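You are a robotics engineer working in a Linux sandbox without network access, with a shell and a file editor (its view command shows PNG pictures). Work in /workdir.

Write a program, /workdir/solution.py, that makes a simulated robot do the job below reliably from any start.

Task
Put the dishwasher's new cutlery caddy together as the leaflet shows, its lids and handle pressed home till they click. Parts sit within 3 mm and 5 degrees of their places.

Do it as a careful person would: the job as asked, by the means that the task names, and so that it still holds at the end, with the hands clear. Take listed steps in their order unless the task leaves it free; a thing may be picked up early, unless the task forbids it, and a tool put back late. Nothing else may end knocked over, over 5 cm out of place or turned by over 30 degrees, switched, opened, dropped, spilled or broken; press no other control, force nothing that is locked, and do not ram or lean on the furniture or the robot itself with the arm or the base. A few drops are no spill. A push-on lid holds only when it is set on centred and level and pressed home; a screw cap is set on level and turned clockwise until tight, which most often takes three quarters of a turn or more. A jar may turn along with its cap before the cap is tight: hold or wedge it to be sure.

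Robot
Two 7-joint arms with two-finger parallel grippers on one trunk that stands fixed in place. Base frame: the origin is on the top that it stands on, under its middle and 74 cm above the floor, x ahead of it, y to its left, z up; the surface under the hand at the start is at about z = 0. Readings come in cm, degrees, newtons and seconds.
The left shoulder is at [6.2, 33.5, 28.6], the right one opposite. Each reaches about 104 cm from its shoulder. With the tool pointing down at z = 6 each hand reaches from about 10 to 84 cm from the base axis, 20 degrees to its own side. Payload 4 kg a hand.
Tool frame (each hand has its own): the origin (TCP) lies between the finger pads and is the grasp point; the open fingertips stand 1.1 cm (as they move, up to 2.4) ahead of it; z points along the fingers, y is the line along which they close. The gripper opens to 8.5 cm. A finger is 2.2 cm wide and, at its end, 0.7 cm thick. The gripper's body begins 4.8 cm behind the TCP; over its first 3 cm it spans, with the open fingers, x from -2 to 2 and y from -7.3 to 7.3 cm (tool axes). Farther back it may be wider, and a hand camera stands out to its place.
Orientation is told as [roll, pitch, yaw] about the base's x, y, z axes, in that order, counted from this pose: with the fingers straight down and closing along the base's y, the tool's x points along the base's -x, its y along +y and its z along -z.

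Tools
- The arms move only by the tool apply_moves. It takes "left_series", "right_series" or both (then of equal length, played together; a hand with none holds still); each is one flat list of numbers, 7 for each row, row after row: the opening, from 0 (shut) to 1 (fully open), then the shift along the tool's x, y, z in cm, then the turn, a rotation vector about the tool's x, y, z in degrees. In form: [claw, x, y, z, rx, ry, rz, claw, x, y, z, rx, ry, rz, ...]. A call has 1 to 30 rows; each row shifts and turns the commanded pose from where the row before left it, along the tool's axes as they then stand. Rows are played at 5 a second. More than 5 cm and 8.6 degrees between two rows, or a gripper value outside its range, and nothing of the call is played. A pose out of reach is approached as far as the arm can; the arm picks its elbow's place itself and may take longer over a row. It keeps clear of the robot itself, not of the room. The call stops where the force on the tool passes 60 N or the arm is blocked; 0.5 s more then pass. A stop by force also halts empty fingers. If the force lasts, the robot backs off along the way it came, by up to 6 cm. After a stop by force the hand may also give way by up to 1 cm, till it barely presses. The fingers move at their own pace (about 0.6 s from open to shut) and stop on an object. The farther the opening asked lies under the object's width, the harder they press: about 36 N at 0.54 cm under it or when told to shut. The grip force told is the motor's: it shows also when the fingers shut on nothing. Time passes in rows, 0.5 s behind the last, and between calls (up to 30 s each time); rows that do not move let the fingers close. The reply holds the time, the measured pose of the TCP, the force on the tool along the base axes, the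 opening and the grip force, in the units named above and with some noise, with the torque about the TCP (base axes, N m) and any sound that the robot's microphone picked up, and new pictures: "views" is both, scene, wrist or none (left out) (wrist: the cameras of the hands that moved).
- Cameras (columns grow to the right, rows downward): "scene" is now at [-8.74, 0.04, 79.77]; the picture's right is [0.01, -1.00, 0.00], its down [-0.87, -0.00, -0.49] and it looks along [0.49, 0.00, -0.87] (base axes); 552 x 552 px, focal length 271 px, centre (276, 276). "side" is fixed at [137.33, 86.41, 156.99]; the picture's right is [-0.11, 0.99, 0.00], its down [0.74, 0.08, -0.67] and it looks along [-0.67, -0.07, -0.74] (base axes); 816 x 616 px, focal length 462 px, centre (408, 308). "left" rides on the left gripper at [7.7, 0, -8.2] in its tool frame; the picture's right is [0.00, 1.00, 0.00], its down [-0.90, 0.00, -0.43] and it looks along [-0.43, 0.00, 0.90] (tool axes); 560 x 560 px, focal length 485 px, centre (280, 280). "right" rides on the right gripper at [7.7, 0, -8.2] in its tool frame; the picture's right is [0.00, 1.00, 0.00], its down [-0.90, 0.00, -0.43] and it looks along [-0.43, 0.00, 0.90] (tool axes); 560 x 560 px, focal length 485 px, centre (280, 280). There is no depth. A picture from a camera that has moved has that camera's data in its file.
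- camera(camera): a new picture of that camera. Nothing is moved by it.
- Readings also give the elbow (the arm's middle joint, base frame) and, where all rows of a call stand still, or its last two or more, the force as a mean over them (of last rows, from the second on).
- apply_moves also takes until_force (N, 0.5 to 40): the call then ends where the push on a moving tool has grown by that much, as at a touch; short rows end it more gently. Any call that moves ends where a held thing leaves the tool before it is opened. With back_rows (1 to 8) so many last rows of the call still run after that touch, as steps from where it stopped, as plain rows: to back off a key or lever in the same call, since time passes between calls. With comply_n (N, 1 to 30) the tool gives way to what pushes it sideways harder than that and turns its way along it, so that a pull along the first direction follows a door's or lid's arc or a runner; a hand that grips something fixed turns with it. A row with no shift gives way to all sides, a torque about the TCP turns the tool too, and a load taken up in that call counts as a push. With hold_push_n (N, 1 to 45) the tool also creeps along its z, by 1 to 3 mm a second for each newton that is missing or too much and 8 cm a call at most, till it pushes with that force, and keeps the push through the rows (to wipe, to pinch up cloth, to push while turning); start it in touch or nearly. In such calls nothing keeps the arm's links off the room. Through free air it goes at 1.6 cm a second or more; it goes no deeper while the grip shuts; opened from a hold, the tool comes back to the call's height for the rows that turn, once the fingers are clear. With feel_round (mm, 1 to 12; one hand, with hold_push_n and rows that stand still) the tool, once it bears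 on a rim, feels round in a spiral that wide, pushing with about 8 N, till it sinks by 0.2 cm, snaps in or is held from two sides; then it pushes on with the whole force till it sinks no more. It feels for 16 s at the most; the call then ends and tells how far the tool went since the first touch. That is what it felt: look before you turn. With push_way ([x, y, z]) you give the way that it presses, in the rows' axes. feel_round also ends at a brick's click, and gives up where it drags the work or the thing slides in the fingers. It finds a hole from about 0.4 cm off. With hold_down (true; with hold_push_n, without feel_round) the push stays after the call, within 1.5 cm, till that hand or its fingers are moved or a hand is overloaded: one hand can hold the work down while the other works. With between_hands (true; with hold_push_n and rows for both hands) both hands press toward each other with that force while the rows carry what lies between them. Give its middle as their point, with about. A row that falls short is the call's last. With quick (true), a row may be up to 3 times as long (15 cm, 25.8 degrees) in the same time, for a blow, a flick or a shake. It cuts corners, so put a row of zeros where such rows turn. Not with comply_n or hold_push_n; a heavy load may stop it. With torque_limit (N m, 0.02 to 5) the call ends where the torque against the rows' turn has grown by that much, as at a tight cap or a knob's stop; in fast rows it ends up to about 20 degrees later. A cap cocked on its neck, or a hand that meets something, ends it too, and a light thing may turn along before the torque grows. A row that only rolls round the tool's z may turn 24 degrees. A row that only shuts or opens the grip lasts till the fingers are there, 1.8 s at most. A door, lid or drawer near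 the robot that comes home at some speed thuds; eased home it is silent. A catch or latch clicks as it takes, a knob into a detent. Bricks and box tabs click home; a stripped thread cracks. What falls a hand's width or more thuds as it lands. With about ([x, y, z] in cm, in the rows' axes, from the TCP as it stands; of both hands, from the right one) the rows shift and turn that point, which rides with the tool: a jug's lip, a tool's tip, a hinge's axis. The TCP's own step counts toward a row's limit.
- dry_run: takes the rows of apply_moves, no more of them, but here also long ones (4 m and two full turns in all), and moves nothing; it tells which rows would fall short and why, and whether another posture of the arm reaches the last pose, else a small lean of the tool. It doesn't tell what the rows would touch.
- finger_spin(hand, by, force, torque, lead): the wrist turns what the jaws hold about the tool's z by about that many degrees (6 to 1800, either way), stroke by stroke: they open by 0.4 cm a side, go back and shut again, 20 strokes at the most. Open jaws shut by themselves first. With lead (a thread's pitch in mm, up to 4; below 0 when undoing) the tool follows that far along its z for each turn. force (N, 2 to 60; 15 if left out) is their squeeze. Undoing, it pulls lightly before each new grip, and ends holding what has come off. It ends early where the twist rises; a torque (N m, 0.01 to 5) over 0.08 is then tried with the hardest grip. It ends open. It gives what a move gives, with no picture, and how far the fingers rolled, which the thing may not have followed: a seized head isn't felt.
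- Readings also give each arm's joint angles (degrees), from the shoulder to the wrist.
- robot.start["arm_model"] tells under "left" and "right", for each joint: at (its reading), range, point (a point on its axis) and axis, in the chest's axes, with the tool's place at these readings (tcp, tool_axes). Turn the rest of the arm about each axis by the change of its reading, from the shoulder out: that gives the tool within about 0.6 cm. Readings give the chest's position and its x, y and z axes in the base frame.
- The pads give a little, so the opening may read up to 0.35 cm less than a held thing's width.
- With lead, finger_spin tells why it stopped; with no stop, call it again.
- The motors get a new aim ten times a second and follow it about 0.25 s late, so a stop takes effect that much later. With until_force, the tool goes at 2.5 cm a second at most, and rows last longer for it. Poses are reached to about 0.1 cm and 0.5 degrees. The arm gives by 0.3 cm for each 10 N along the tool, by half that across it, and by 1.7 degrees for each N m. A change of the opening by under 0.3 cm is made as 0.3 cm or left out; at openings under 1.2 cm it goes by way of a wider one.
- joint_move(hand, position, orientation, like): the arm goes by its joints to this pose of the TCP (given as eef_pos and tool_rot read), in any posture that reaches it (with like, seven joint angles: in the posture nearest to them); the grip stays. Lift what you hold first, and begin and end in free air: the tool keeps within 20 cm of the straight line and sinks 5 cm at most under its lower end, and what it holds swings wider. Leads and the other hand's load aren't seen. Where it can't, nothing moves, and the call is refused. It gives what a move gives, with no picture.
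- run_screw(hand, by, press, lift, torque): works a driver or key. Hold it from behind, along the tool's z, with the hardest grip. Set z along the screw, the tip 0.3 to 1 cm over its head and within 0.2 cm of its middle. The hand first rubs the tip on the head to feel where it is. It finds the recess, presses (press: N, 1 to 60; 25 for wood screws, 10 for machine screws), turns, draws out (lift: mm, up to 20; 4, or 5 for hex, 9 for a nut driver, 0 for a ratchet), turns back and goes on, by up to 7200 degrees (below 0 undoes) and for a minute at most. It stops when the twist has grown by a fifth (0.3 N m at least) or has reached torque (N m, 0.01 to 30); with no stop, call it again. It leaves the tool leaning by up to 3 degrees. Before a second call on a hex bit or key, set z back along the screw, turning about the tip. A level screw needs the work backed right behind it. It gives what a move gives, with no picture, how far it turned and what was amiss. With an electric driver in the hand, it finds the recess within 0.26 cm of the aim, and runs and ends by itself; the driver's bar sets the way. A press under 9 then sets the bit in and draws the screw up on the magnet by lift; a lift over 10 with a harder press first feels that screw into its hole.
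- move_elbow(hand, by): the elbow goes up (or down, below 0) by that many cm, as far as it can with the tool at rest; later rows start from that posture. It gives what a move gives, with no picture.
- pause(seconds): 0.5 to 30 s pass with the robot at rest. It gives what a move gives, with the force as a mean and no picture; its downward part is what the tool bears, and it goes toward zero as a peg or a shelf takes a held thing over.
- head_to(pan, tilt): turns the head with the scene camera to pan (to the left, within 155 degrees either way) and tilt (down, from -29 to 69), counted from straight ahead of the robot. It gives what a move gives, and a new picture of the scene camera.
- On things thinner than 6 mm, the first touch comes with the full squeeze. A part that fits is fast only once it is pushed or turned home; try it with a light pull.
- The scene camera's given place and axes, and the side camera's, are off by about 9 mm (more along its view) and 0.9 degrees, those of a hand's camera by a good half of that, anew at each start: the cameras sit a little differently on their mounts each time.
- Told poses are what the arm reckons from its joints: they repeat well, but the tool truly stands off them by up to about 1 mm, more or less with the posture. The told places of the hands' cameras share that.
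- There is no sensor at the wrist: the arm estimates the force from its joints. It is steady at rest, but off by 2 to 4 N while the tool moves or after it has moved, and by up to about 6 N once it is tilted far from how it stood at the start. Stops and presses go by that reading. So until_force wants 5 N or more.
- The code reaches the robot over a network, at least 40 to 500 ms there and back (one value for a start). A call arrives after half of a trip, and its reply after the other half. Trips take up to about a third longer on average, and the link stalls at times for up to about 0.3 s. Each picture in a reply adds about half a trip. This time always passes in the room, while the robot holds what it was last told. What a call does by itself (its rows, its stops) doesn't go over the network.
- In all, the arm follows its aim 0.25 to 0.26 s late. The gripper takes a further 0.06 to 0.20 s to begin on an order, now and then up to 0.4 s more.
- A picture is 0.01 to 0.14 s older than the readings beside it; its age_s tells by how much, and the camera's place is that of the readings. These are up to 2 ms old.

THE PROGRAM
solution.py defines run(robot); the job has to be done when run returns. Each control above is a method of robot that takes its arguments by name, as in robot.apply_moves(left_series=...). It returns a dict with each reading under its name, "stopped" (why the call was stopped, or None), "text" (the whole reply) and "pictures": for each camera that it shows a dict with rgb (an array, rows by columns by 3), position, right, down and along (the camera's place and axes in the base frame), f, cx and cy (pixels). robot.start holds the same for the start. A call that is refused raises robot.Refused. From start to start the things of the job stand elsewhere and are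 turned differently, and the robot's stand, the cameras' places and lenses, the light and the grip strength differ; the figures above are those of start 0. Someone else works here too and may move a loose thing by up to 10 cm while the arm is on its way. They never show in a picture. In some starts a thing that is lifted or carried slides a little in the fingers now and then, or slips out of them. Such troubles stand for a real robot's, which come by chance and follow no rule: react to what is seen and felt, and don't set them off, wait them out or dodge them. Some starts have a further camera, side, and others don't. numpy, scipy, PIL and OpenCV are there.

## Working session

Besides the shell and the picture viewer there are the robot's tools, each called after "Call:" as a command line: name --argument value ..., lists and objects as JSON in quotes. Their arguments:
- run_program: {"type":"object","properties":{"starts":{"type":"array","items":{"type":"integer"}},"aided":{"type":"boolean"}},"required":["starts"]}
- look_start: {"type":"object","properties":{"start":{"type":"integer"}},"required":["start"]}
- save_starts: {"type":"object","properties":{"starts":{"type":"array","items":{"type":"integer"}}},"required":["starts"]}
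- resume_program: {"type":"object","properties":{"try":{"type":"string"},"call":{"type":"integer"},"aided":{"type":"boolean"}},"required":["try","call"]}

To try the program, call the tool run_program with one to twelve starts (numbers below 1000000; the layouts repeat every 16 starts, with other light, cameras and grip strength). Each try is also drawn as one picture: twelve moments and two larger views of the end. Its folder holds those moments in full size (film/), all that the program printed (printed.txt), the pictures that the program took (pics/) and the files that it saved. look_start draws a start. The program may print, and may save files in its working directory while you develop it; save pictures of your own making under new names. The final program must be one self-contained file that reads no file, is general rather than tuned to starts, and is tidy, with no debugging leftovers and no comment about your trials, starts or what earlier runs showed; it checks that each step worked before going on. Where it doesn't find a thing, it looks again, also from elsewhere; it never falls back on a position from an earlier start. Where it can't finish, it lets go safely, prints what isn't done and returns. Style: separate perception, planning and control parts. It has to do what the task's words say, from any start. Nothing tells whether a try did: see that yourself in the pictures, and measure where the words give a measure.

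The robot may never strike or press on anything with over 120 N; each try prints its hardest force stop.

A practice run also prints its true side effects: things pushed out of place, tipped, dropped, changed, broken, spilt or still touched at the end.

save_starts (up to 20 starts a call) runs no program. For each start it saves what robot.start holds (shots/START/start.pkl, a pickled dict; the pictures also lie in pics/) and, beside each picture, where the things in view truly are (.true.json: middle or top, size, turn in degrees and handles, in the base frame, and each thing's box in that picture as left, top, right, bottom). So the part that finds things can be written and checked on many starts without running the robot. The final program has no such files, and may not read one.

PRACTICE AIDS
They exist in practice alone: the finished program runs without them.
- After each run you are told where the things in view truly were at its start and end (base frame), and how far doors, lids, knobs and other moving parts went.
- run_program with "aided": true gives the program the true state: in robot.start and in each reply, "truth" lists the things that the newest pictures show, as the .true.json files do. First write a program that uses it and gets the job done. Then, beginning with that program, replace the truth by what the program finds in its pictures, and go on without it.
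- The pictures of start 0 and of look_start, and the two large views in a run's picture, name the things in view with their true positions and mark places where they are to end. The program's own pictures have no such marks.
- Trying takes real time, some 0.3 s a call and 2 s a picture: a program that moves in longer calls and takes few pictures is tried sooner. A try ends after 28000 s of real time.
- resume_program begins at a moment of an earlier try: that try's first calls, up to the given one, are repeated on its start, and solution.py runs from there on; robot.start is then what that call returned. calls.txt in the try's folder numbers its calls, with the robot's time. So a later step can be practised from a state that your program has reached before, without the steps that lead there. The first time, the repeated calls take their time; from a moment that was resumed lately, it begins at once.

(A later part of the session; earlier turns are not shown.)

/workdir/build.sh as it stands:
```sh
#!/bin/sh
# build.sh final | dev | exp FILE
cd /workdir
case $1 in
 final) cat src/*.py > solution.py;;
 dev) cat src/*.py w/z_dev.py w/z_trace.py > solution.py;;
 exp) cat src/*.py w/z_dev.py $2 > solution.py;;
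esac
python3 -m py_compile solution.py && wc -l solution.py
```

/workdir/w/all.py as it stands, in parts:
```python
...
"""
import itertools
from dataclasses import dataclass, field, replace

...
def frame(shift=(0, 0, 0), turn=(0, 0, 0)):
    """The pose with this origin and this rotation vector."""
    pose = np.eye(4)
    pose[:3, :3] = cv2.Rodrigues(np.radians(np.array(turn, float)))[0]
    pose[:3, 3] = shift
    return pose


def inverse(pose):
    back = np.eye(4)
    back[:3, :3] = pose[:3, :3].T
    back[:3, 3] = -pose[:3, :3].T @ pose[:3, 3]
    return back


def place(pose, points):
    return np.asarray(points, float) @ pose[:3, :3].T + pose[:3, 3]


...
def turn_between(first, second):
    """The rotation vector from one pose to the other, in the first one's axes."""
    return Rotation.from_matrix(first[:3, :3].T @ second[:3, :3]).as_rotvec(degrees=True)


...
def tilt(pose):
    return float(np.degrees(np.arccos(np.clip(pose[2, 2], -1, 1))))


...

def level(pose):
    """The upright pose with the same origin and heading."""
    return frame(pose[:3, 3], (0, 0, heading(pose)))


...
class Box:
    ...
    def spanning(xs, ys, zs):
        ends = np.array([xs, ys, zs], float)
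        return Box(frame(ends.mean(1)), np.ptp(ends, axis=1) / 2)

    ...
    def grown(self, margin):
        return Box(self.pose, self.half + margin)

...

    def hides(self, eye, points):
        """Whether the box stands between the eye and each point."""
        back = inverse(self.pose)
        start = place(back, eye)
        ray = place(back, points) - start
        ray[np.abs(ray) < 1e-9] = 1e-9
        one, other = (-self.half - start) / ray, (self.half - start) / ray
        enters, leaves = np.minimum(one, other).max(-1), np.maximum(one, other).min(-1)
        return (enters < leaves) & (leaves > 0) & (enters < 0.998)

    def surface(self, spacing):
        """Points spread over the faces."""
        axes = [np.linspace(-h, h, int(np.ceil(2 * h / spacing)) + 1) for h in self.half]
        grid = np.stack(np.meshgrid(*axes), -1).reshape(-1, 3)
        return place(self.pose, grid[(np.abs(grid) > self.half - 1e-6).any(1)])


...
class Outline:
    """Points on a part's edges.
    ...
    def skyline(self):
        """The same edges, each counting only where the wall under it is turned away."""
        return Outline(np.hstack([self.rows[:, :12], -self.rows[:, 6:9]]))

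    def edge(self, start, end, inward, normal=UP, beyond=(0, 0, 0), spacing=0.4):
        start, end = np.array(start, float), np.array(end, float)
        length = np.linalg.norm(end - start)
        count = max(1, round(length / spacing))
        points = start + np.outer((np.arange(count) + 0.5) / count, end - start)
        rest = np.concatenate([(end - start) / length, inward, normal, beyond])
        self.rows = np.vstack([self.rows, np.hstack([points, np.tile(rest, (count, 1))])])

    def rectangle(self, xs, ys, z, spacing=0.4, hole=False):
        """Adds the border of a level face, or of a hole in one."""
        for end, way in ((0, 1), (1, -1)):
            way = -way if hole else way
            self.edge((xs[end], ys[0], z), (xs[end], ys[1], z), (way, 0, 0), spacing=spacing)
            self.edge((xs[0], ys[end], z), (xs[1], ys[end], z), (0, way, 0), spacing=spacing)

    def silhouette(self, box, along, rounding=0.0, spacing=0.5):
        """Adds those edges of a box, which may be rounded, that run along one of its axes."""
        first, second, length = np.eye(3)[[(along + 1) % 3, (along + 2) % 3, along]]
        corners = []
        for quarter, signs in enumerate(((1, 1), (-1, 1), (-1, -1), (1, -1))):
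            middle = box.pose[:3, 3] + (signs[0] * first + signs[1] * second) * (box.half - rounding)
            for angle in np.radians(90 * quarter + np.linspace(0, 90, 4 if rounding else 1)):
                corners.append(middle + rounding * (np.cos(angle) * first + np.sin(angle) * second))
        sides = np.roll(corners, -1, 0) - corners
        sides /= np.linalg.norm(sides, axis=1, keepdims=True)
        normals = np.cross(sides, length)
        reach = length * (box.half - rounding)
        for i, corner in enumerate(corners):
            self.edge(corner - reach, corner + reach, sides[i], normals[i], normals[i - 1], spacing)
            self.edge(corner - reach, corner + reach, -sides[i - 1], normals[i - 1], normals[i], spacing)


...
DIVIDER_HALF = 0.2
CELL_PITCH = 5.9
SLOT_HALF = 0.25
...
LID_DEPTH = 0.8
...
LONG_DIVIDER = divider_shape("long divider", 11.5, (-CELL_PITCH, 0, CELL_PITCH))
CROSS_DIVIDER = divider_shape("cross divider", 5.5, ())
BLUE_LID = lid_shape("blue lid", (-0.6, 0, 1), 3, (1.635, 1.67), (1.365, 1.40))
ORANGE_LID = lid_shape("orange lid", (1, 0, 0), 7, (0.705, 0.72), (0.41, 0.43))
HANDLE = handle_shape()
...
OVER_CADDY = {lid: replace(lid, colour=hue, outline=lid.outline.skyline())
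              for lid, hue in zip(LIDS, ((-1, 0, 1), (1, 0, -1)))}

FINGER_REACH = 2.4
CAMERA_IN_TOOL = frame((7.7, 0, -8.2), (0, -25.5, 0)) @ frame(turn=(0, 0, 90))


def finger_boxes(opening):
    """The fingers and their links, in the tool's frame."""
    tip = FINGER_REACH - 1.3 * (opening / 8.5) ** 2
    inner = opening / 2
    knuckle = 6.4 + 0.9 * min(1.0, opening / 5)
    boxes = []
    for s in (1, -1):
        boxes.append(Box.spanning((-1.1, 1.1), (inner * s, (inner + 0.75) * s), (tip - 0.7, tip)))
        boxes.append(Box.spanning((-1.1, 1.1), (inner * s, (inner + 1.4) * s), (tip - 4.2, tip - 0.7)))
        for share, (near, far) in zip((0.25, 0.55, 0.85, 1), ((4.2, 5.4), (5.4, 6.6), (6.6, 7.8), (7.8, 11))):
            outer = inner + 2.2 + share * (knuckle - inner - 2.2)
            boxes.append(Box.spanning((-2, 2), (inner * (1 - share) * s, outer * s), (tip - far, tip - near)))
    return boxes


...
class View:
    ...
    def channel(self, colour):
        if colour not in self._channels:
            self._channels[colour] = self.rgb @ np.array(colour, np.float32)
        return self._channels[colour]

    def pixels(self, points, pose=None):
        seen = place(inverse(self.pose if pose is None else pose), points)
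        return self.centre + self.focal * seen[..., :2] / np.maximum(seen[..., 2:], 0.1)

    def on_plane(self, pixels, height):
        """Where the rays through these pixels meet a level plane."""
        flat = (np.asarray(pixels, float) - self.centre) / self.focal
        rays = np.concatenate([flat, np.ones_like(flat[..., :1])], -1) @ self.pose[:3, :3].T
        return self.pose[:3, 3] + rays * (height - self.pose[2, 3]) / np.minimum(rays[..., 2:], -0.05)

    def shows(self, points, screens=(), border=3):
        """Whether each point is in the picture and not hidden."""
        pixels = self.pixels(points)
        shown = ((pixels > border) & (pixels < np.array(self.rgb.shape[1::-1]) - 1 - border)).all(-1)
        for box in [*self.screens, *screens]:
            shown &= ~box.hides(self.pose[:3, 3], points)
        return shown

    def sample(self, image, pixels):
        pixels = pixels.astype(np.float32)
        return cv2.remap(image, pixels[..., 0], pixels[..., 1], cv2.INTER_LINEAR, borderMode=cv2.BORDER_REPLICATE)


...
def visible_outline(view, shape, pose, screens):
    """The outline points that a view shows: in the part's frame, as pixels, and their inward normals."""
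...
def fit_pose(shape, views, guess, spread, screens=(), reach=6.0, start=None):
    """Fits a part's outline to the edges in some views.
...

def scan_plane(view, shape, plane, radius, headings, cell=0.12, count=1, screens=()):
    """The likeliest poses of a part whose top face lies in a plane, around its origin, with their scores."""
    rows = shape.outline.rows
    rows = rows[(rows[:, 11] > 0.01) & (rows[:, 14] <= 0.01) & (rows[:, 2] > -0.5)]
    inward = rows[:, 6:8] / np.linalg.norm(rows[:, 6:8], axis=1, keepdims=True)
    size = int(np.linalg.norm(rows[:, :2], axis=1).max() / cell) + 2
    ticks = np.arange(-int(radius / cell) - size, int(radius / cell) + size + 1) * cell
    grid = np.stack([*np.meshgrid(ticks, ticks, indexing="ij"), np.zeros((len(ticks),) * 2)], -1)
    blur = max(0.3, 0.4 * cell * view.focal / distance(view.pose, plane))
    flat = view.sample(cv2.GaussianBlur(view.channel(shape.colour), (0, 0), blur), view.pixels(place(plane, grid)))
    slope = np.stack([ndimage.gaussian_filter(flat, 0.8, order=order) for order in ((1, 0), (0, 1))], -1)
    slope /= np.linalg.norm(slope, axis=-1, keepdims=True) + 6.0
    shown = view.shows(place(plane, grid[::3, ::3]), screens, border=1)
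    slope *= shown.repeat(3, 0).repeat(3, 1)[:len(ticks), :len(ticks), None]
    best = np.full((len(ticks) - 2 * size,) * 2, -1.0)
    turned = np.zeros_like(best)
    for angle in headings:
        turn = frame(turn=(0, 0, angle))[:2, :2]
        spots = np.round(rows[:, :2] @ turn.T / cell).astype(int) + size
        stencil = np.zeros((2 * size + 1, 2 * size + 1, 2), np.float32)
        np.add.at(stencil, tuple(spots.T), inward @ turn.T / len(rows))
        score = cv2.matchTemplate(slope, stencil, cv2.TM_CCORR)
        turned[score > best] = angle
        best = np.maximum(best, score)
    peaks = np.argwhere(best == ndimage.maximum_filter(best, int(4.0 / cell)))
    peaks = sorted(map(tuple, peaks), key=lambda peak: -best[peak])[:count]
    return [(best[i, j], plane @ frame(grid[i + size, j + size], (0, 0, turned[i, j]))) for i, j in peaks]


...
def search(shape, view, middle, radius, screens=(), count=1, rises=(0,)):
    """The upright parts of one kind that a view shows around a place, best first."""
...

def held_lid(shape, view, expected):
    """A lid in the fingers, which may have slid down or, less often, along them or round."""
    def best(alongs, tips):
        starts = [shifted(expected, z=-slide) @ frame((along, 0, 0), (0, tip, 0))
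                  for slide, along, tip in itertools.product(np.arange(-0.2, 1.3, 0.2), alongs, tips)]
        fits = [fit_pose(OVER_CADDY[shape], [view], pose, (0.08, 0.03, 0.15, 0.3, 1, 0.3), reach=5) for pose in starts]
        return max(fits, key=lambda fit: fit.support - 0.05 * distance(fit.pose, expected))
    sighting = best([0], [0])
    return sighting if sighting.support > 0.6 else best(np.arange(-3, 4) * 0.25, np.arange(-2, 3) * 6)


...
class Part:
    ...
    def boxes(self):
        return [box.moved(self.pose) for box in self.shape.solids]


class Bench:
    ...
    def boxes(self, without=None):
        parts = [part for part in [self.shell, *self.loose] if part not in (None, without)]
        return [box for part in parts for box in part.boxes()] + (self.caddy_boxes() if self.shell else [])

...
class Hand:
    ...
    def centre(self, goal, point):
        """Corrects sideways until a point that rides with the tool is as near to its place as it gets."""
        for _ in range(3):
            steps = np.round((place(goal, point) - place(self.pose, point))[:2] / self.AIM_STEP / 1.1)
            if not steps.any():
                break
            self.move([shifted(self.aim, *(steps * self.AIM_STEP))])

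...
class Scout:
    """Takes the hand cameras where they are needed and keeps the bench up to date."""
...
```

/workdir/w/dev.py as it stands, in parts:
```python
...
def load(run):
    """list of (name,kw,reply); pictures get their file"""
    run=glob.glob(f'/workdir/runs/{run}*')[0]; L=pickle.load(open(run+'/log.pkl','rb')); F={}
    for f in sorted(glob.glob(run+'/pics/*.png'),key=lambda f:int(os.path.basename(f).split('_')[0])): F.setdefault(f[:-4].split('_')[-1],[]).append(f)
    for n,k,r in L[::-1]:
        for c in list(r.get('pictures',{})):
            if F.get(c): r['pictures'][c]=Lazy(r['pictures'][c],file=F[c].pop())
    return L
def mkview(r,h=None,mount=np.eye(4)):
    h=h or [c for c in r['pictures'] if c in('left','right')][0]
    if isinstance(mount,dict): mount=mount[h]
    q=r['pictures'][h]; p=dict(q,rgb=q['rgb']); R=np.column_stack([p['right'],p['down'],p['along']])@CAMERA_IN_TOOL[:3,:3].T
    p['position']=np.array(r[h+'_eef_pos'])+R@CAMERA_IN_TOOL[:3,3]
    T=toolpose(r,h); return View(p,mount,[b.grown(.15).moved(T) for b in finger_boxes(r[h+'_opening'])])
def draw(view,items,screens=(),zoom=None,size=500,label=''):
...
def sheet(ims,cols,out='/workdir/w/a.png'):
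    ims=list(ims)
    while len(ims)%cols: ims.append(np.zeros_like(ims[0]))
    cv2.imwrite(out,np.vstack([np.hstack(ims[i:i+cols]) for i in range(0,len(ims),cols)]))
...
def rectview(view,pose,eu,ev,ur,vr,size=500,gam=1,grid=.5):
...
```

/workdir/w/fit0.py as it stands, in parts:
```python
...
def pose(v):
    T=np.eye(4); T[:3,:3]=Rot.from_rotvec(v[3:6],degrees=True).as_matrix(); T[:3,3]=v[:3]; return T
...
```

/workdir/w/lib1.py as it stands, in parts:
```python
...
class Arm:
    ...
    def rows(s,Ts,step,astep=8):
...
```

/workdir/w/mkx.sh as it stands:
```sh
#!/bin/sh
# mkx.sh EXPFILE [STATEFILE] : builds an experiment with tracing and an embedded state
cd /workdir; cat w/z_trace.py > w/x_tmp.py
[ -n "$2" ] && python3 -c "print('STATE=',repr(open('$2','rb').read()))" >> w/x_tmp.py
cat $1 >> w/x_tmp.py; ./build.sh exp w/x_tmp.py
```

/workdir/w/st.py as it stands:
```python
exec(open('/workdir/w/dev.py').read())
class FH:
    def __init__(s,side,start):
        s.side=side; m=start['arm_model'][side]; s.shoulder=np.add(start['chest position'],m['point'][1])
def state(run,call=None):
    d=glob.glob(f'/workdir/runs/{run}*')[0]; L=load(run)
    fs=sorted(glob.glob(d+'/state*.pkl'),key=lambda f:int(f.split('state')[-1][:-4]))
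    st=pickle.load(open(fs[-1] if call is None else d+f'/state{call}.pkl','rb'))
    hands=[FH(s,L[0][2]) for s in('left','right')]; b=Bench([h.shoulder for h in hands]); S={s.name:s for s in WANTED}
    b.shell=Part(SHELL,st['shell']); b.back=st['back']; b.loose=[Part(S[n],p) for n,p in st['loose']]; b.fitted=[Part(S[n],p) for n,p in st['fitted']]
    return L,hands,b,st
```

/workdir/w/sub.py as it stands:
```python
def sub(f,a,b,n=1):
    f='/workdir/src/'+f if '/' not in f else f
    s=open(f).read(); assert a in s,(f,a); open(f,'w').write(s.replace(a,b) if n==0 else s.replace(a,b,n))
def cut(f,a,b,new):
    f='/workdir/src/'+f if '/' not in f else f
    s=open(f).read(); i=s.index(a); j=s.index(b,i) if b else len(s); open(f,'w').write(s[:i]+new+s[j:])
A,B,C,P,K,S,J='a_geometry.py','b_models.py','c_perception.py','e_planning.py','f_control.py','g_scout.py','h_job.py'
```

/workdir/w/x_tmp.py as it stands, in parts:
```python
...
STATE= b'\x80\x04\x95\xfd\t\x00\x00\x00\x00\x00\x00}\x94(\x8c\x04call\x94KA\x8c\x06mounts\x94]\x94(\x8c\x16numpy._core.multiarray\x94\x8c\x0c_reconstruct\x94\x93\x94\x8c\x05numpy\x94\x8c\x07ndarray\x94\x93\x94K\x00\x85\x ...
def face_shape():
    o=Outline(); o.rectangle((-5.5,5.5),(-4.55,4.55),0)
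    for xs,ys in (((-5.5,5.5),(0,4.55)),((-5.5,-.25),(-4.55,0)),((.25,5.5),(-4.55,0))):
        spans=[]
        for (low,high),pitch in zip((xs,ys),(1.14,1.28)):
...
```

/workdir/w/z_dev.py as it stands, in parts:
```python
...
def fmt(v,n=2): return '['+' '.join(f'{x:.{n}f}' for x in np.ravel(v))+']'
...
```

Call:
resume_program --try "018_start25" --call 92 --aided true

```text
start 25: the program ran to its end; ended at 273 s after 48 calls; force stops 0; side effects: cb board is still touched; picture: runs/019_start25/film.png
truly, at the start (base frame, cm): long divider middle [37.8, -28.0, 5.3], turned -90.0 degrees; cross divider middle [26.5, -28.8, 5.3], turned -90.0 degrees; cross divider middle [26.5, -19.3, 5.3], turned -90.0 degrees; cross divider middle [26.5, -37.8, 5.3], turned -90.0 degrees; blue grid lid middle [32.0, 34.5, 2.0], turned -90.0 degrees; blue grid lid middle [18.6, 38.0, 1.9], turned 82.0 degrees; blue grid lid middle [40.5, 41.5, 1.9], turned 166.0 degrees; blue grid lid middle [40.8, 28.5, 2.0], turned -113.0 degrees; orange grid lid middle [24.5, 10.2, 2.0], turned 134.0 degrees; orange grid lid middle [13.5, -12.2, 1.2], turned 13.0 degrees; caddy handle middle [45.0, -26.0, 5.9], turned -90.0 degrees; caddy leaflet middle [60.0, -1.3, 13.3], turned -89.0 degrees; cutlery caddy shell middle [36.0, 0.0, 5.6], turned -90.0 degrees; brown parts board middle [33.5, 0.0, 1.5], turned -90.0 degrees
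truly, at the end (base frame, cm): long divider middle [36.0, 0.1, 5.7], turned -90.0 degrees; cross divider middle [26.5, -28.8, 5.3], turned -90.0 degrees; cross divider middle [28.8, 18.6, 1.5], turned -84.0 degrees; cross divider middle [26.5, -37.8, 5.3], turned -90.0 degrees; blue grid lid middle [32.0, 34.5, 2.0], turned -90.0 degrees; blue grid lid middle [18.6, 38.0, 1.9], turned 82.0 degrees; blue grid lid middle [40.5, 41.5, 1.9], turned 166.0 degrees; blue grid lid middle [40.8, 28.5, 2.0], turned -113.0 degrees; orange grid lid middle [24.6, 9.8, 2.0], turned 131.0 degrees; orange grid lid middle [13.5, -12.2, 1.2], turned 13.0 degrees; caddy handle middle [45.0, -26.0, 5.9], turned -90.0 degrees; cutlery caddy shell middle [36.0, 0.0, 5.6], turned -90.0 degrees; brown parts board middle [33.5, 0.0, 1.5], turned -90.0 degrees; caddy leaflet middle [60.0, -1.3, 13.3], turned -89.0 degrees; splash cover middle [62.8, 28.0, -28.3], turned -90.0 degrees; beige parts board middle [54.5, 0.0, -32.0], turned -90.0 degrees
calls 48 real 110 cpu 4
```

```bash
cd /workdir; cat > w/tr.sh <<'E'
#!/bin/sh
grep -v "^ *File\|^    [a-z^~]\|^     *[~^]" /workdir/runs/$1*/trace.txt | cut -c1-${2:-200}
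E
chmod +x w/tr.sh; w/tr.sh 019 170 | grep -v "centre err\|lower(\|lift(\|opening("
```

```text
      #2 fit[flat] cross face 0.98/534 d[-0.02 -0.06 -0.11 -1.27 -0.07 -0.40] at[27.87 19.11 1.09]
flat 0.8644046783447266 0.9802871624052997 [27.87 19.11 1.09 0.11 -2.00 179.59] [{'name': 'cross divider', 'centre': [26.5, -28.8, 5.3], 'size': [0.4, 11.0, 9.1], 'yaw': 
   #8 t=202.7 corner touch r [23.64 22.41 2.62] rot[-0.1, 0.2, -45.3] F[0.5 -0.5 -2.0] o=6.61 | true [28.0, 19.1, 1.0] yaw 147.0 tilt 90 rel [-5.43 0.77 1.60]
   #9 t=203.8 close 6.2 grip 0.1 r [23.64 22.39 2.73] rot[-0.1, 0.2, -45.3] F[0.0 -1.4 -0.4] o=6.27
   #10 t=204.8 close 5.9 grip 0.0 r [23.61 22.39 2.84] rot[-0.1, 0.1, -45.3] F[0.4 1.2 0.4] o=5.89
   #11 t=205.8 close 5.6 grip 0.0 r [23.63 22.38 2.88] rot[-0.1, 0.2, -45.3] F[0.2 -1.3 -2.1] o=5.59
   #12 t=206.9 close 5.2 grip 0.0 r [23.63 22.39 2.99] rot[-0.1, 0.2, -45.3] F[-0.7 -1.7 -0.3] o=5.21
   #13 t=207.9 close 4.9 grip 0.2 r [23.63 22.39 3.02] rot[-0.2, 0.1, -45.3] F[0.1 -1.1 -0.9] o=4.86
   #14 t=209.0 close 4.5 grip 0.0 r [23.62 22.39 3.10] rot[-0.2, 0.1, -45.3] F[0.3 -0.2 -0.9] o=4.48
   #15 t=210.0 close 4.2 grip 0.1 r [23.62 22.40 3.11] rot[-0.1, 0.2, -45.3] F[0.2 0.3 -1.3] o=4.22
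   #16 t=211.2 closed r [23.62 22.40 3.11] rot[-0.2, 0.1, -45.3] F[0.2 0.2 -1.4] o=4.22 | true [28.5, 18.6, 1.0] yaw 163.0 tilt 90 rel [-6.14 0.80 2.10]
   #18 t=213.8 lifted r [23.59 22.42 7.08] rot[-0.2, 0.1, -45.3] F[0.0 -0.2 -1.6] o=4.22 | true [28.5, 18.6, 1.0] yaw 154.0 tilt 90 rel [-6.18 0.82 6.07]
      #23 fit[flat] cross face 0.98/534 d[0.01 0.03 -0.10 -1.26 0.16 -0.78] at[28.45 18.57 1.10]
flat 0.8567843437194824 0.9784861950546695 [28.45 18.57 1.10 0.22 1.97 -178.76] [{'name': 'cross divider', 'centre': [26.5, -28.8, 5.3], 'size': [0.4, 11.0, 9.1], 'yaw': 
   #29 t=233.5 slot touch r [25.01 22.24 2.45] rot[0.1, -0.1, -58.7] F[0.6 -1.4 1.7] o=7.18 | true [28.6, 18.6, 1.0] yaw 96.0 tilt 90 rel [-4.97 1.17 1.46]
   #30 t=234.6 close 6.8 grip 0.1 r [25.02 22.24 2.56] rot[0.1, -0.1, -58.7] F[0.1 -1.3 1.2] o=6.8
   #31 t=235.8 close 6.5 grip 0.0 r [25.01 22.23 2.67] rot[0.1, -0.1, -58.7] F[0.7 -1.4 0.0] o=6.31
   #32 t=237.0 close 6.1 grip 1.1 r [25.00 22.24 2.76] rot[0.1, -0.1, -58.7] F[1.0 0.5 -0.9] o=6.04
   #33 t=238.3 close 5.8 grip 9.2 r [25.00 22.23 2.80] rot[0.1, -0.1, -58.7] F[0.7 0.6 -1.1] o=5.89
   #34 t=239.5 close 5.4 grip 24.9 r [24.99 22.23 2.92] rot[0.1, 0.0, -58.7] F[0.8 -0.7 -2.6] o=5.89
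   #35 t=240.7 closed r [24.99 22.23 2.92] rot[0.1, -0.1, -58.7] F[0.8 -0.8 -2.6] o=5.89 | true [28.7, 18.5, 1.1] yaw 133.0 tilt 90 rel [-5.11 1.23 1.83]
   #37 t=243.3 lifted r [25.01 22.23 6.84] rot[0.1, 0.0, -58.7] F[-0.4 0.5 -3.0] o=5.89 | true [28.7, 18.6, 5.0] yaw 129.0 tilt 90 rel [-5.02 1.26 1.84]
      #42 fit[flat] cross face 0.97/534 d[0.08 0.03 0.29 4.68 0.11 -0.18] at[28.68 18.56 1.49]
flat 0.809041440486908 0.9720912889536111 [28.68 18.56 1.49 0.55 -7.11 -174.04] [{'name': 'cross divider', 'centre': [26.5, -28.8, 5.3], 'size': [0.4, 11.0, 9.1], 'yaw': 
(0, 1, 0) [-1.4, 16.2, 16.6] [38.03, 19.84, 3.28] None
(0, -1, 0) [-6.4, -7.0, 22.6] [38.04, 19.94, 3.29] None
(1, 0, 0) [-16.4, -7.8, 17.7] [38.67, 20.28, 3.28] None
```

```bash
cd /workdir
python3 w/sum.py 016 017 -v | grep -v "^      " | awk '/^##/{printf "\n%s:",$2;next}{for(i=1;i<=NF;i++) if($i=="slide"){split($(i+1),a,","); printf " %s%s",substr($1,1,1),(a[2]+0>0.15?a[2]:"-")}}'; echo; grep -h "lift(4.0).*rel" runs/01[67]*/trace.txt | grep -v "o=1\.[4-7]" | sed 's/.*rot\[\([^]]*\)\].*rel \[\(.*\)\]/\2/' | awk '{printf "%.1f ",$3}' | tr ' ' '\n' | sort -n | uniq -c | tr '\n' ';'
```

```text
016_start16: l- c- c- c- b- b- b- b- o- o- h-
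016_start18: l- c0.5 c-
016_start20: l- c- c- c- b- b- b- b- o- o- h-
016_start21: l- c- c- c- b- b- b- b- o- o- h-
017_start17: l- c0.6 c- c- b- b- b- b- o- o- h-
017_start19: l- c- c- c- b- b- b-
017_start22: l- c- c- c- b- b- b- b- o- o- h-
017_start23: l- c-
017_start24: l- c- c- c- b- b- b- b- o- o- h-
017_start25: l- c- c-
017_start26: l- c- c- c- b- b- b- b- o- o- h-
017_start27: l- c- c- c- b- b0.7 b- b- o- o-
017_start28: l- c- c- c-
017_start29: l- c- c- c- b- b- b-
017_start30: l- c0.7 c- c- b- b- b- b0.4 o- o- h-
017_start31: l- c0.5 c- c- b- b- b- b-
      1 2.1;     18 2.2;      9 2.3;     16 2.4;      8 2.5;      8 2.6;      3 2.7;      2 2.8;      1 2.9;      1 3.4;     11 3.5;     19 3.6;     20 3.7;     10 3.8;      1 3.9;
```

```bash
cd /workdir; cat > w/t2.py <<'E'
exec(open('/workdir/w/st.py').read())
L,hands,b,st=state('017_start25')
mount=dict(zip(('left','right'),st['mounts']))
m=L[0][2]['arm_model']['left']; print(m['range'],m['at'])
ims=[]
L2,_,_,st2=state('017_start23'); mount2=dict(zip(('left','right'),st2['mounts']))
v=mkview(L2[135][2],mount=mount2); print(fmt(v.pose[:3,3]),[(t['name'],t['centre'],t['size']) for t in L2[0][2]['truth'] if 'lid' not in t['name']])
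for c in ((23.2,-14.3),(29.85,-14.3),(37.8,-14),(37.8,-32),(45,-33.6)):
    ims.append(rectview(v,frame((*c,3.0)),(1,0,0),(0,1,0),(-2,2),(-2,2),size=240,gam=.6,grid=.5))
sheet(ims,5)
E
python3 w/t2.py
```

```text
[[-175.0, 175.0], [-126.0, 126.0], [-175.0, 175.0], [2.0, 145.0], [-175.0, 175.0], [-117.0, 117.0], [-175.0, 175.0]] [-19.4, 27.42, -49.24, 87.21, 21.18, 75.12, 147.86]
[26.68 -23.61 47.02] [('long divider', [37.8, -23.0, 5.3], [23.0, 0.4, 9.1]), ('cross divider', [26.5, -23.8, 5.3], [0.4, 11.0, 9.1]), ('cross divider', [26.5, -14.3, 5.3], [0.4, 11.0, 9.1]), ('cross divider', [26.5, -32.8, 5.3], [0.4, 11.0, 9.1]), ('caddy handle', [45.0, -21.0, 5.9], [26.1, 1.6, 10.2]), ('caddy leaflet', [59.5, 5.0, 13.3], [42.0, 19.3, 26.5]), ('cutlery caddy shell', [36.0, 5.0, 5.6], [26.7, 11.8, 9.5]), ('brown parts board', [33.5, 5.0, 1.5], [82.0, 29.0, 3.0])]
```

View /workdir/w/a.png

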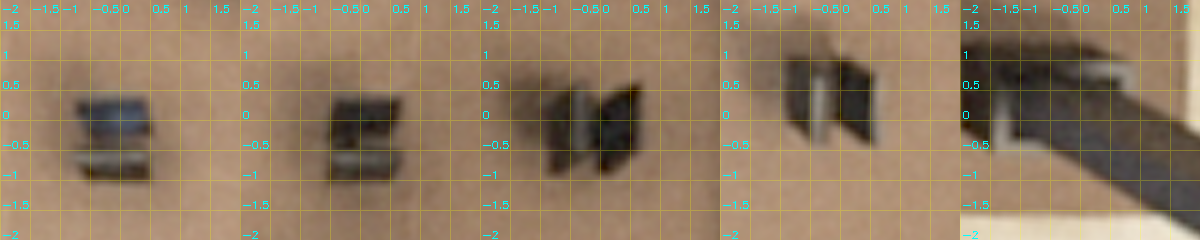

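```bash
cd /workdir
cp -r src w/src_ctx3; cat > w/e1.py <<'E'
exec(open('/workdir/w/sub.py').read())
sub(A,'''def level(pose):''','''def unit(vector):
    return np.asarray(vector, float) / np.linalg.norm(vector)


def from_axes(y, z, origin=(0, 0, 0)):
    """The pose with this y axis and a z axis as near to the given one as it can be."""
    x = unit(np.cross(y, z))
    pose = frame(origin)
    pose[:3, :3] = np.column_stack([x, unit(y), np.cross(x, unit(y))])
    return pose


def swung(start, end, pivot):
    """The least turn about a point that takes one direction into another."""
    axis = np.cross(start, end)
    angle = np.degrees(np.arctan2(np.linalg.norm(axis), np.dot(start, end)))
    return frame(pivot, angle * axis / (np.linalg.norm(axis) + 1e-12)) @ frame(-np.asarray(pivot))


def level(pose):''')
sub(A,'''    def surface(self, spacing):''','''    def crossing(self, start, ray):
        """How far along each ray from a point it enters the box, and how far it leaves it."""
        back = inverse(self.pose)
        start, ray = place(back, start), np.asarray(ray, float) @ back[:3, :3].T
        ray[np.abs(ray) < 1e-9] = 1e-9
        one, other = (-self.half - start) / ray, (self.half - start) / ray
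        return np.minimum(one, other).max(-1), np.maximum(one, other).min(-1)

    def hides(self, eye, points):
        """Whether the box stands between the eye and each point."""
        enters, leaves = self.crossing(eye, points - eye)
        return (enters < leaves) & (leaves > 0) & (enters < 0.998)

    def surface(self, spacing):''')
cut(A,'''    def hides(self, eye, points):
        """Whether the box stands between the eye and each point."""
        back''','    def crossing','')

sub(B,'''    def silhouette(self''','''    def add(self, other, pose):
        turned = (other.rows.reshape(-1, 5, 3) @ pose[:3, :3].T).reshape(-1, 15)
        turned[:, :3] += pose[:3, 3]
        self.rows = np.vstack([self.rows, turned])

    def lattice(self, xs, ys):
        """Adds the holes of a divider's panel that lies level."""
        spans = []
        for (low, high), pitch in zip((xs, ys), (1.14, 1.28)):
            starts = np.linspace(low + 0.5, high - 0.2, round((high - low - 0.7) / pitch) + 1)
            spans.append(zip(starts[:-1], starts[1:] - 0.3))
        for hole in itertools.product(*spans):
            self.rectangle(*hole, 0, spacing=0.7, hole=True)

    def silhouette(self''')
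sub(B,'''FINGER_REACH = 2.4
''','''# The clips on the board in which a part stands at first, in that part's frame.
CLIPS = {shape: [Box.spanning((x * s - half, x * s + half), (-wide, wide), (-shape.height, 2.2 - shape.height))
                 for s in (1, -1)]
         for shape, x, half, wide in ((LONG_DIVIDER, 8.8, 0.7, 0.6), (CROSS_DIVIDER, 3.35, 0.7, 0.6),
                                      (HANDLE, 12.6, 0.9, 1.3))}


@dataclass
class Fallen:
    """How a part looks when it may lie any way round."""
    bare: Shape         # its silhouette
    full: Shape         # with its holes
    face: np.ndarray    # a frame in its middle whose z stands out of its broad side
    lookalikes: list    # turns of that frame that leave the silhouette as it is


def box_silhouette(box):
    outline = Outline()
    for axis in range(3):
        outline.silhouette(box, along=axis, spacing=0.4)
    return outline


def fallen_divider(shape, slots, slotted_side):
    half, rise = shape.solids[0].half[::2]
    side = Outline()
    side.lattice((-half, half), sorted((0, -slotted_side * rise)))
    ends = [-half] + [slot + d for slot in slots for d in (-SLOT_HALF, SLOT_HALF)] + [half]
    for xs in zip(ends[::2], ends[1::2]):
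        side.lattice(xs, sorted((0, slotted_side * rise)))
    for x, inward in zip(ends[1:-1], itertools.cycle((-1, 1))):
        side.edge((x, 0, 0), (x, slotted_side * rise, 0), (inward, 0, 0))
    face = frame((0, 0, -rise), (90, 0, 0))
    full = box_silhouette(shape.solids[0])
    for turn in (0, 180):
        full.add(side, face @ frame(turn=(0, turn, 0)) @ frame((0, 0, DIVIDER_HALF)))
    return Fallen(replace(shape, outline=box_silhouette(shape.solids[0])), replace(shape, outline=full), face,
                  [(0, 0, 0), (0, 0, 180)])


def fallen_lid(shape):
    plate, hue = shape.solids[0], OVER_CADDY[shape].colour
    full = shape.outline.skyline()
    full.add(shape.outline.skyline(), frame((0, 0, -LID_DEPTH), (180, 0, 0)))
    return Fallen(replace(shape, colour=hue, outline=box_silhouette(plate), screens=[]),
                  replace(shape, colour=hue, outline=full), plate.pose,
                  [(0, 0, 0), (0, 0, 90), (180, 0, 0), (127.28, 127.28, 0)])


FALLEN = {LONG_DIVIDER: fallen_divider(LONG_DIVIDER, (-CELL_PITCH, 0, CELL_PITCH), 1),
          CROSS_DIVIDER: fallen_divider(CROSS_DIVIDER, (0,), -1),
          BLUE_LID: fallen_lid(BLUE_LID),
          ORANGE_LID: fallen_lid(ORANGE_LID),
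          HANDLE: Fallen(HANDLE, HANDLE, frame((0, 0, -3), (90, 0, 0)), [(0, 0, 0)])}

FINGER_REACH = 2.4
''')
sub(B,'''def finger_boxes(opening):
    """The fingers and their links, in the tool's frame."""
    tip = FINGER_REACH - 1.3 * (opening / 8.5) ** 2
''','''def finger_reach(opening):
    """How far the fingertips stand ahead of the tool's origin."""
    return FINGER_REACH - 1.3 * (opening / 8.5) ** 2


def finger_boxes(opening):
    """The fingers and their links, in the tool's frame."""
    tip = finger_reach(opening)
''')

sub(C,'''    def pixels(self, points, pose=None):''','''    def filled(self, colour):
        """The same view with the holes of lattices in one colour closed."""
        other = copy.copy(self)
        kernel = cv2.getStructuringElement(cv2.MORPH_ELLIPSE, (21, 21))
        other._channels = {colour: cv2.morphologyEx(cv2.GaussianBlur(self.channel(colour), (0, 0), 0.8),
                                                    cv2.MORPH_CLOSE, kernel)}
        return other

    def pixels(self, points, pose=None):''')
sub(A,'import itertools\n','import copy\nimport itertools\n')
sub(C,'''def scan_plane(''','''def edge_directions(image, faint):
    """The image's slopes along its rows and columns, all about equally long unless they are faint."""
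    slope = np.stack([ndimage.gaussian_filter(image, 0.8, order=order) for order in ((1, 0), (0, 1))], -1)
    return slope / (np.linalg.norm(slope, axis=-1, keepdims=True) + faint)


def match_edges(slope, spots, normals, size):
    """How well edges through these cells, counted from a centre, fit the slopes around every centre."""
    stencil = np.zeros((2 * size + 1, 2 * size + 1, 2), np.float32)
    np.add.at(stencil, tuple(np.round(spots).astype(int).T + size), normals / len(spots))
    return cv2.matchTemplate(slope, stencil, cv2.TM_CCORR)


def scan_plane(''')
sub(C,'''    slope = np.stack([ndimage.gaussian_filter(flat, 0.8, order=order) for order in ((1, 0), (0, 1))], -1)
    slope /= np.linalg.norm(slope, axis=-1, keepdims=True) + 6.0
''','''    slope = edge_directions(flat, 6.0)
''')
cut(C,'        spots = np.round(rows','        turned[score > best]','''        score = match_edges(slope, rows[:, :2] @ turn.T / cell, inward @ turn.T, size)
''')
sub(C,'''def held_lid(''','''def face_turns(look):
    """Rotations that spread the broad side's normal over the sky, with the part turned round about it."""
    spin_step, spin_range = (7, 180) if len(look.lookalikes) > 1 else (5, 360)
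    for lean, count in ((0, 1), (20, 7), (37, 12), (52, 16), (66, 20), (80, 24)):
        for way in np.arange(count) * 2 * np.pi / count:
            leaning = frame(turn=(lean * np.cos(way), lean * np.sin(way), 0))
            for spin in np.arange(0, spin_range / (2 if len(look.lookalikes) > 2 else 1), spin_step):
                yield leaning @ frame(turn=(0, 0, spin))


def scan_fallen(shape, view, floor, screens, count=10):
    """The likeliest rough poses of a part that lies any way round on something of this height."""
    look, eye = FALLEN[shape], view.pose[:3, 3]
    step = min(shape.length / 24, 0.7) * view.focal / (eye[2] - floor)
    ticks = np.arange(0, view.rgb.shape[0], step)
    grid = np.stack(np.meshgrid(ticks, ticks, indexing="ij"), -1)
    image = cv2.GaussianBlur(view.filled(look.bare.colour).channel(look.bare.colour), (0, 0), 0.4 * step)
    slope = edge_directions(view.sample(image, grid), 10.0)
    slope *= view.shows(view.on_plane(grid, floor + 1), screens)[..., None]
    corners = place(inverse(look.face), np.vstack([box.surface(50) for box in shape.solids]))
    empty, found = copy.copy(view), []
    empty.screens = []
    for turn in face_turns(look):
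        middle = view.on_plane(view.centre, floor - place(turn, corners)[:, 2].min())
        facing = turn[:3, 2] @ unit(eye - middle)
        if facing > 0.35 and abs(turn[2, 0]) * shape.length < 16:
            pose = frame(middle) @ turn @ inverse(look.face)
            _, pixels, normals = visible_outline(empty, look.bare, pose, ())
            spots = (pixels - view.centre) / step
            size = int(np.abs(spots).max()) + 1
            score = match_edges(np.pad(slope, ((size // 2,) * 2,) * 2 + ((0, 0),)), spots, normals, size)
            peak = np.unravel_index(score.argmax(), score.shape)
            there = view.on_plane((np.array(peak) + size - size // 2) * step, middle[2])
            pose = frame(there) @ swung(middle - eye, there - eye, (0, 0, 0)) @ frame(-middle) @ pose
            found.append((score[peak] * facing ** 0.25, there, pose))
    chosen = []
    for _, there, pose in sorted(found, key=lambda entry: -entry[0]):
        near = [other for place_, other in chosen if np.linalg.norm(place_ - there) < shape.length / 3]
        if len(near) < count / 2 and all(np.linalg.norm(turn_between(other, pose)) > 15 for other in near):
            chosen.append((there, pose))
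        if len(chosen) == count:
            break
    return [pose for _, pose in chosen]


def settle(shape, views, rough, screens):
    """The best fit of a part in any pose: first of its silhouette, then of each way round with its holes."""
    look = FALLEN[shape]
    filled = [view.filled(look.bare.colour) for view in views]
    pose = rough
    for some in (filled[:1], filled):
        pose = fit_pose(look.bare, some, pose, (3, 3, 3, 15, 15, 15), screens, reach=12).pose
    ways = [pose @ look.face @ frame(turn=turn) @ inverse(look.face) for turn in look.lookalikes]
    return max((fit_pose(look.full, views, way, (1, 1, 1, 6, 6, 6), screens, reach=5) for way in ways),
               key=lambda fit: fit.support)


def held_lid(''')
E
python3 w/e1.py; cat > w/t2.py <<'E'
exec(open('/workdir/w/st.py').read())
ims=[]
for run,c,calls in (('016_start18',None,(104,100)),('017_start25',119,(133,137)),('017_start25',119,(137,131))):
    L,hands,b,st=state(run,c); mount=dict(zip(('left','right'),st['mounts']))
    tr=[t for t in L[calls[0]][2]['truth'] if 'cross' in t['name'] and t['tilt']>20][0]
    b.loose=[p for p in b.loose if p.shape is not CROSS_DIVIDER or abs(p.pose[1,3]+33)<1]
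    V=[mkview(L[i][2],mount=mount) for i in calls]; scr=[x.grown(.3) for x in b.boxes()]
    t=time.time(); R=scan_fallen(CROSS_DIVIDER,V[0],.8,scr); t1=time.time()
    F=[settle(CROSS_DIVIDER,V,r,b.boxes()) for r in R]
    print(run,tr['centre'],tr['tilt'],round(t1-t,1),round(time.time()-t1,1))
    for r,f in zip(R,F): print('   ',fmt(place(r,(0,0,-4.55)),1),round(tilt(r)),'->',fmt(place(f.pose,(0,0,-4.55)),1),round(tilt(f.pose)),round(f.support,2),f.points)
    f=max(F,key=lambda f:f.support); ims.append(draw(V[0],[(FALLEN[CROSS_DIVIDER].full,f.pose)],b.boxes(),size=330))
sheet(ims,3)
E
python3 w/t2.py
```

```text
016_start18 [26.6, -28.1, 3.2] 90 5.3 4.4
    [26.6 -27.8 2.5] 78 -> [26.7 -28.1 3.2] 91 0.98 330
    [26.6 -27.7 3.2] 116 -> [26.7 -28.1 3.2] 91 0.98 330
    [26.6 -28.0 1.0] 98 -> [26.7 -28.1 3.2] 91 0.98 330
    [26.7 -27.7 3.7] 61 -> [26.7 -27.7 2.4] 117 0.55 330
    [26.6 -27.7 3.2] 116 -> [26.7 -28.1 3.2] 91 0.98 330
    [26.7 -27.5 5.0] 66 -> [26.7 -27.6 2.5] 117 0.54 330
    [26.3 -27.3 6.2] 53 -> [26.7 -27.6 2.5] 117 0.54 330
    [26.4 -25.7 6.4] 81 -> [26.6 -25.8 8.5] 81 0.42 330
    [27.2 -25.7 6.3] 95 -> [27.1 -25.8 8.2] 96 0.42 330
    [29.6 -30.1 4.9] 44 -> [29.3 -29.3 5.9] 136 0.36 330
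017_start25 [35.8, -16.9, 2.6] 111 11.0 6.6
    [35.7 -16.8 3.2] 117 -> [35.6 -16.9 2.4] 112 0.95 492
    [35.7 -16.8 3.2] 117 -> [35.6 -16.9 2.4] 112 0.95 492
    [35.6 -17.3 3.7] 136 -> [35.6 -16.9 2.4] 112 0.95 492
    [35.6 -17.1 1.0] 99 -> [35.6 -16.9 2.4] 112 0.95 492
    [35.6 -17.5 2.5] 80 -> [35.6 -16.9 2.4] 112 0.95 492
    [35.4 -16.8 5.0] 131 -> [35.6 -16.9 2.4] 112 0.95 492
    [35.4 -18.6 6.3] 83 -> [35.5 -18.1 8.9] 97 0.41 557
    [49.5 -4.7 6.9] 44 -> [49.2 -4.8 7.7] 40 0.2 447
    [36.3 -18.3 6.8] 102 -> [36.1 -18.1 8.9] 95 0.4 531
    [49.2 -5.0 6.9] 145 -> [48.8 -5.1 7.2] 31 0.2 456
017_start25 [35.8, -16.9, 2.6] 111 5.6 4.9
    [35.8 -17.8 4.5] 169 -> [35.8 -18.7 1.3] 162 0.43 539
    [13.9 -2.1 3.3] 63 -> [13.1 -2.6 0.3] 115 0.14 552
    [14.6 -1.8 5.1] 50 -> [13.2 -2.6 0.4] 114 0.13 552
    [13.3 -2.8 1.0] 99 -> [13.4 -2.8 0.8] 83 0.17 540
    [13.3 -2.8 1.0] 79 -> [13.1 -2.6 0.2] 66 0.13 552
    [14.6 -1.9 5.0] 130 -> [13.2 -2.6 0.3] 114 0.13 552
    [35.4 -18.1 4.5] 67 -> [35.6 -16.9 2.5] 111 0.92 380
    [34.9 -17.4 6.3] 91 -> [34.7 -16.3 7.3] 89 0.28 576
    [35.1 -18.2 4.9] 113 -> [35.6 -16.9 2.5] 111 0.92 380
    [15.3 -2.9 4.6] 74 -> [15.0 -3.0 3.4] 120 0.15 517
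```

```bash
cd /workdir; python3 - <<'E'
import re,glob,pickle,numpy as np,collections
R=collections.defaultdict(list)
for d in sorted(glob.glob('runs/01[67]*')):
    L=pickle.load(open(d+'/log.pkl','rb')); T=L[0][2].get('truth')
    sh=None
    for l in open(d+'/trace.txt'):
        m=re.search(r'shell \[(\S+) (\S+)',l)
        if m and 'mount' in l: sh=np.array([float(m[1]),float(m[2])])
        m=re.search(r'#(\d+) refine (long divider|cross divider|handle) (\S+)/(\d+) at\[(\S+) (\S+)',l)
        if m:
            p=np.array([float(m[5]),float(m[6])])-sh
            ok=min(np.linalg.norm(p-q) for q in {'long divider':[(1.8,-28)],'cross divider':[(-9.5,-19.3),(-9.5,-28.8),(-9.5,-37.8)],'handle':[(9,-26)]}[m[2]])<1
            R[m[2],ok,int(m[1])<60].append(f'{float(m[3]):.2f}/{m[4]}'[1:])
for k in sorted(R): v=sorted(R[k]); print(k,len(v),' '.join(v[:9] if k[1] else v[-7:]))
E
```

```text
('cross divider', np.False_, False) 26 .68/118 .68/118 .70/118 .70/118 .70/118 .73/70 .73/88
('cross divider', np.False_, True) 39 .71/100 .77/55 .86/63 .87/118 .89/49 .94/47 .94/75
('cross divider', np.True_, False) 52 .60/118 .73/118 .76/82 .80/118 .82/118 .86/118 .88/118 .88/118 .89/118
('cross divider', np.True_, True) 52 .65/82 .76/118 .81/118 .83/118 .83/118 .83/118 .86/112 .86/118 .86/118
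('handle', np.False_, False) 12 .61/166 .62/94 .63/168 .65/84 .67/172 .69/133 .70/153
('handle', np.False_, True) 9 .61/172 .64/166 .64/94 .65/99 .66/167 .66/170 .76/152
('handle', np.True_, False) 18 .72/182 .73/182 .74/184 .75/184 .75/184 .76/184 .77/171 .77/171 .77/181
('handle', np.True_, True) 14 .72/171 .72/182 .73/182 .74/182 .78/171 .78/182 .81/180 .83/182 .83/182
('long divider', np.False_, True) 31 .78/173 .79/173 .81/173 .81/173 .81/173 .81/173 .82/173
('long divider', np.True_, False) 3 .92/212 .96/212 .98/212
('long divider', np.True_, True) 29 .81/212 .84/212 .88/176 .89/212 .90/212 .90/212 .91/212 .91/212 .91/212
```

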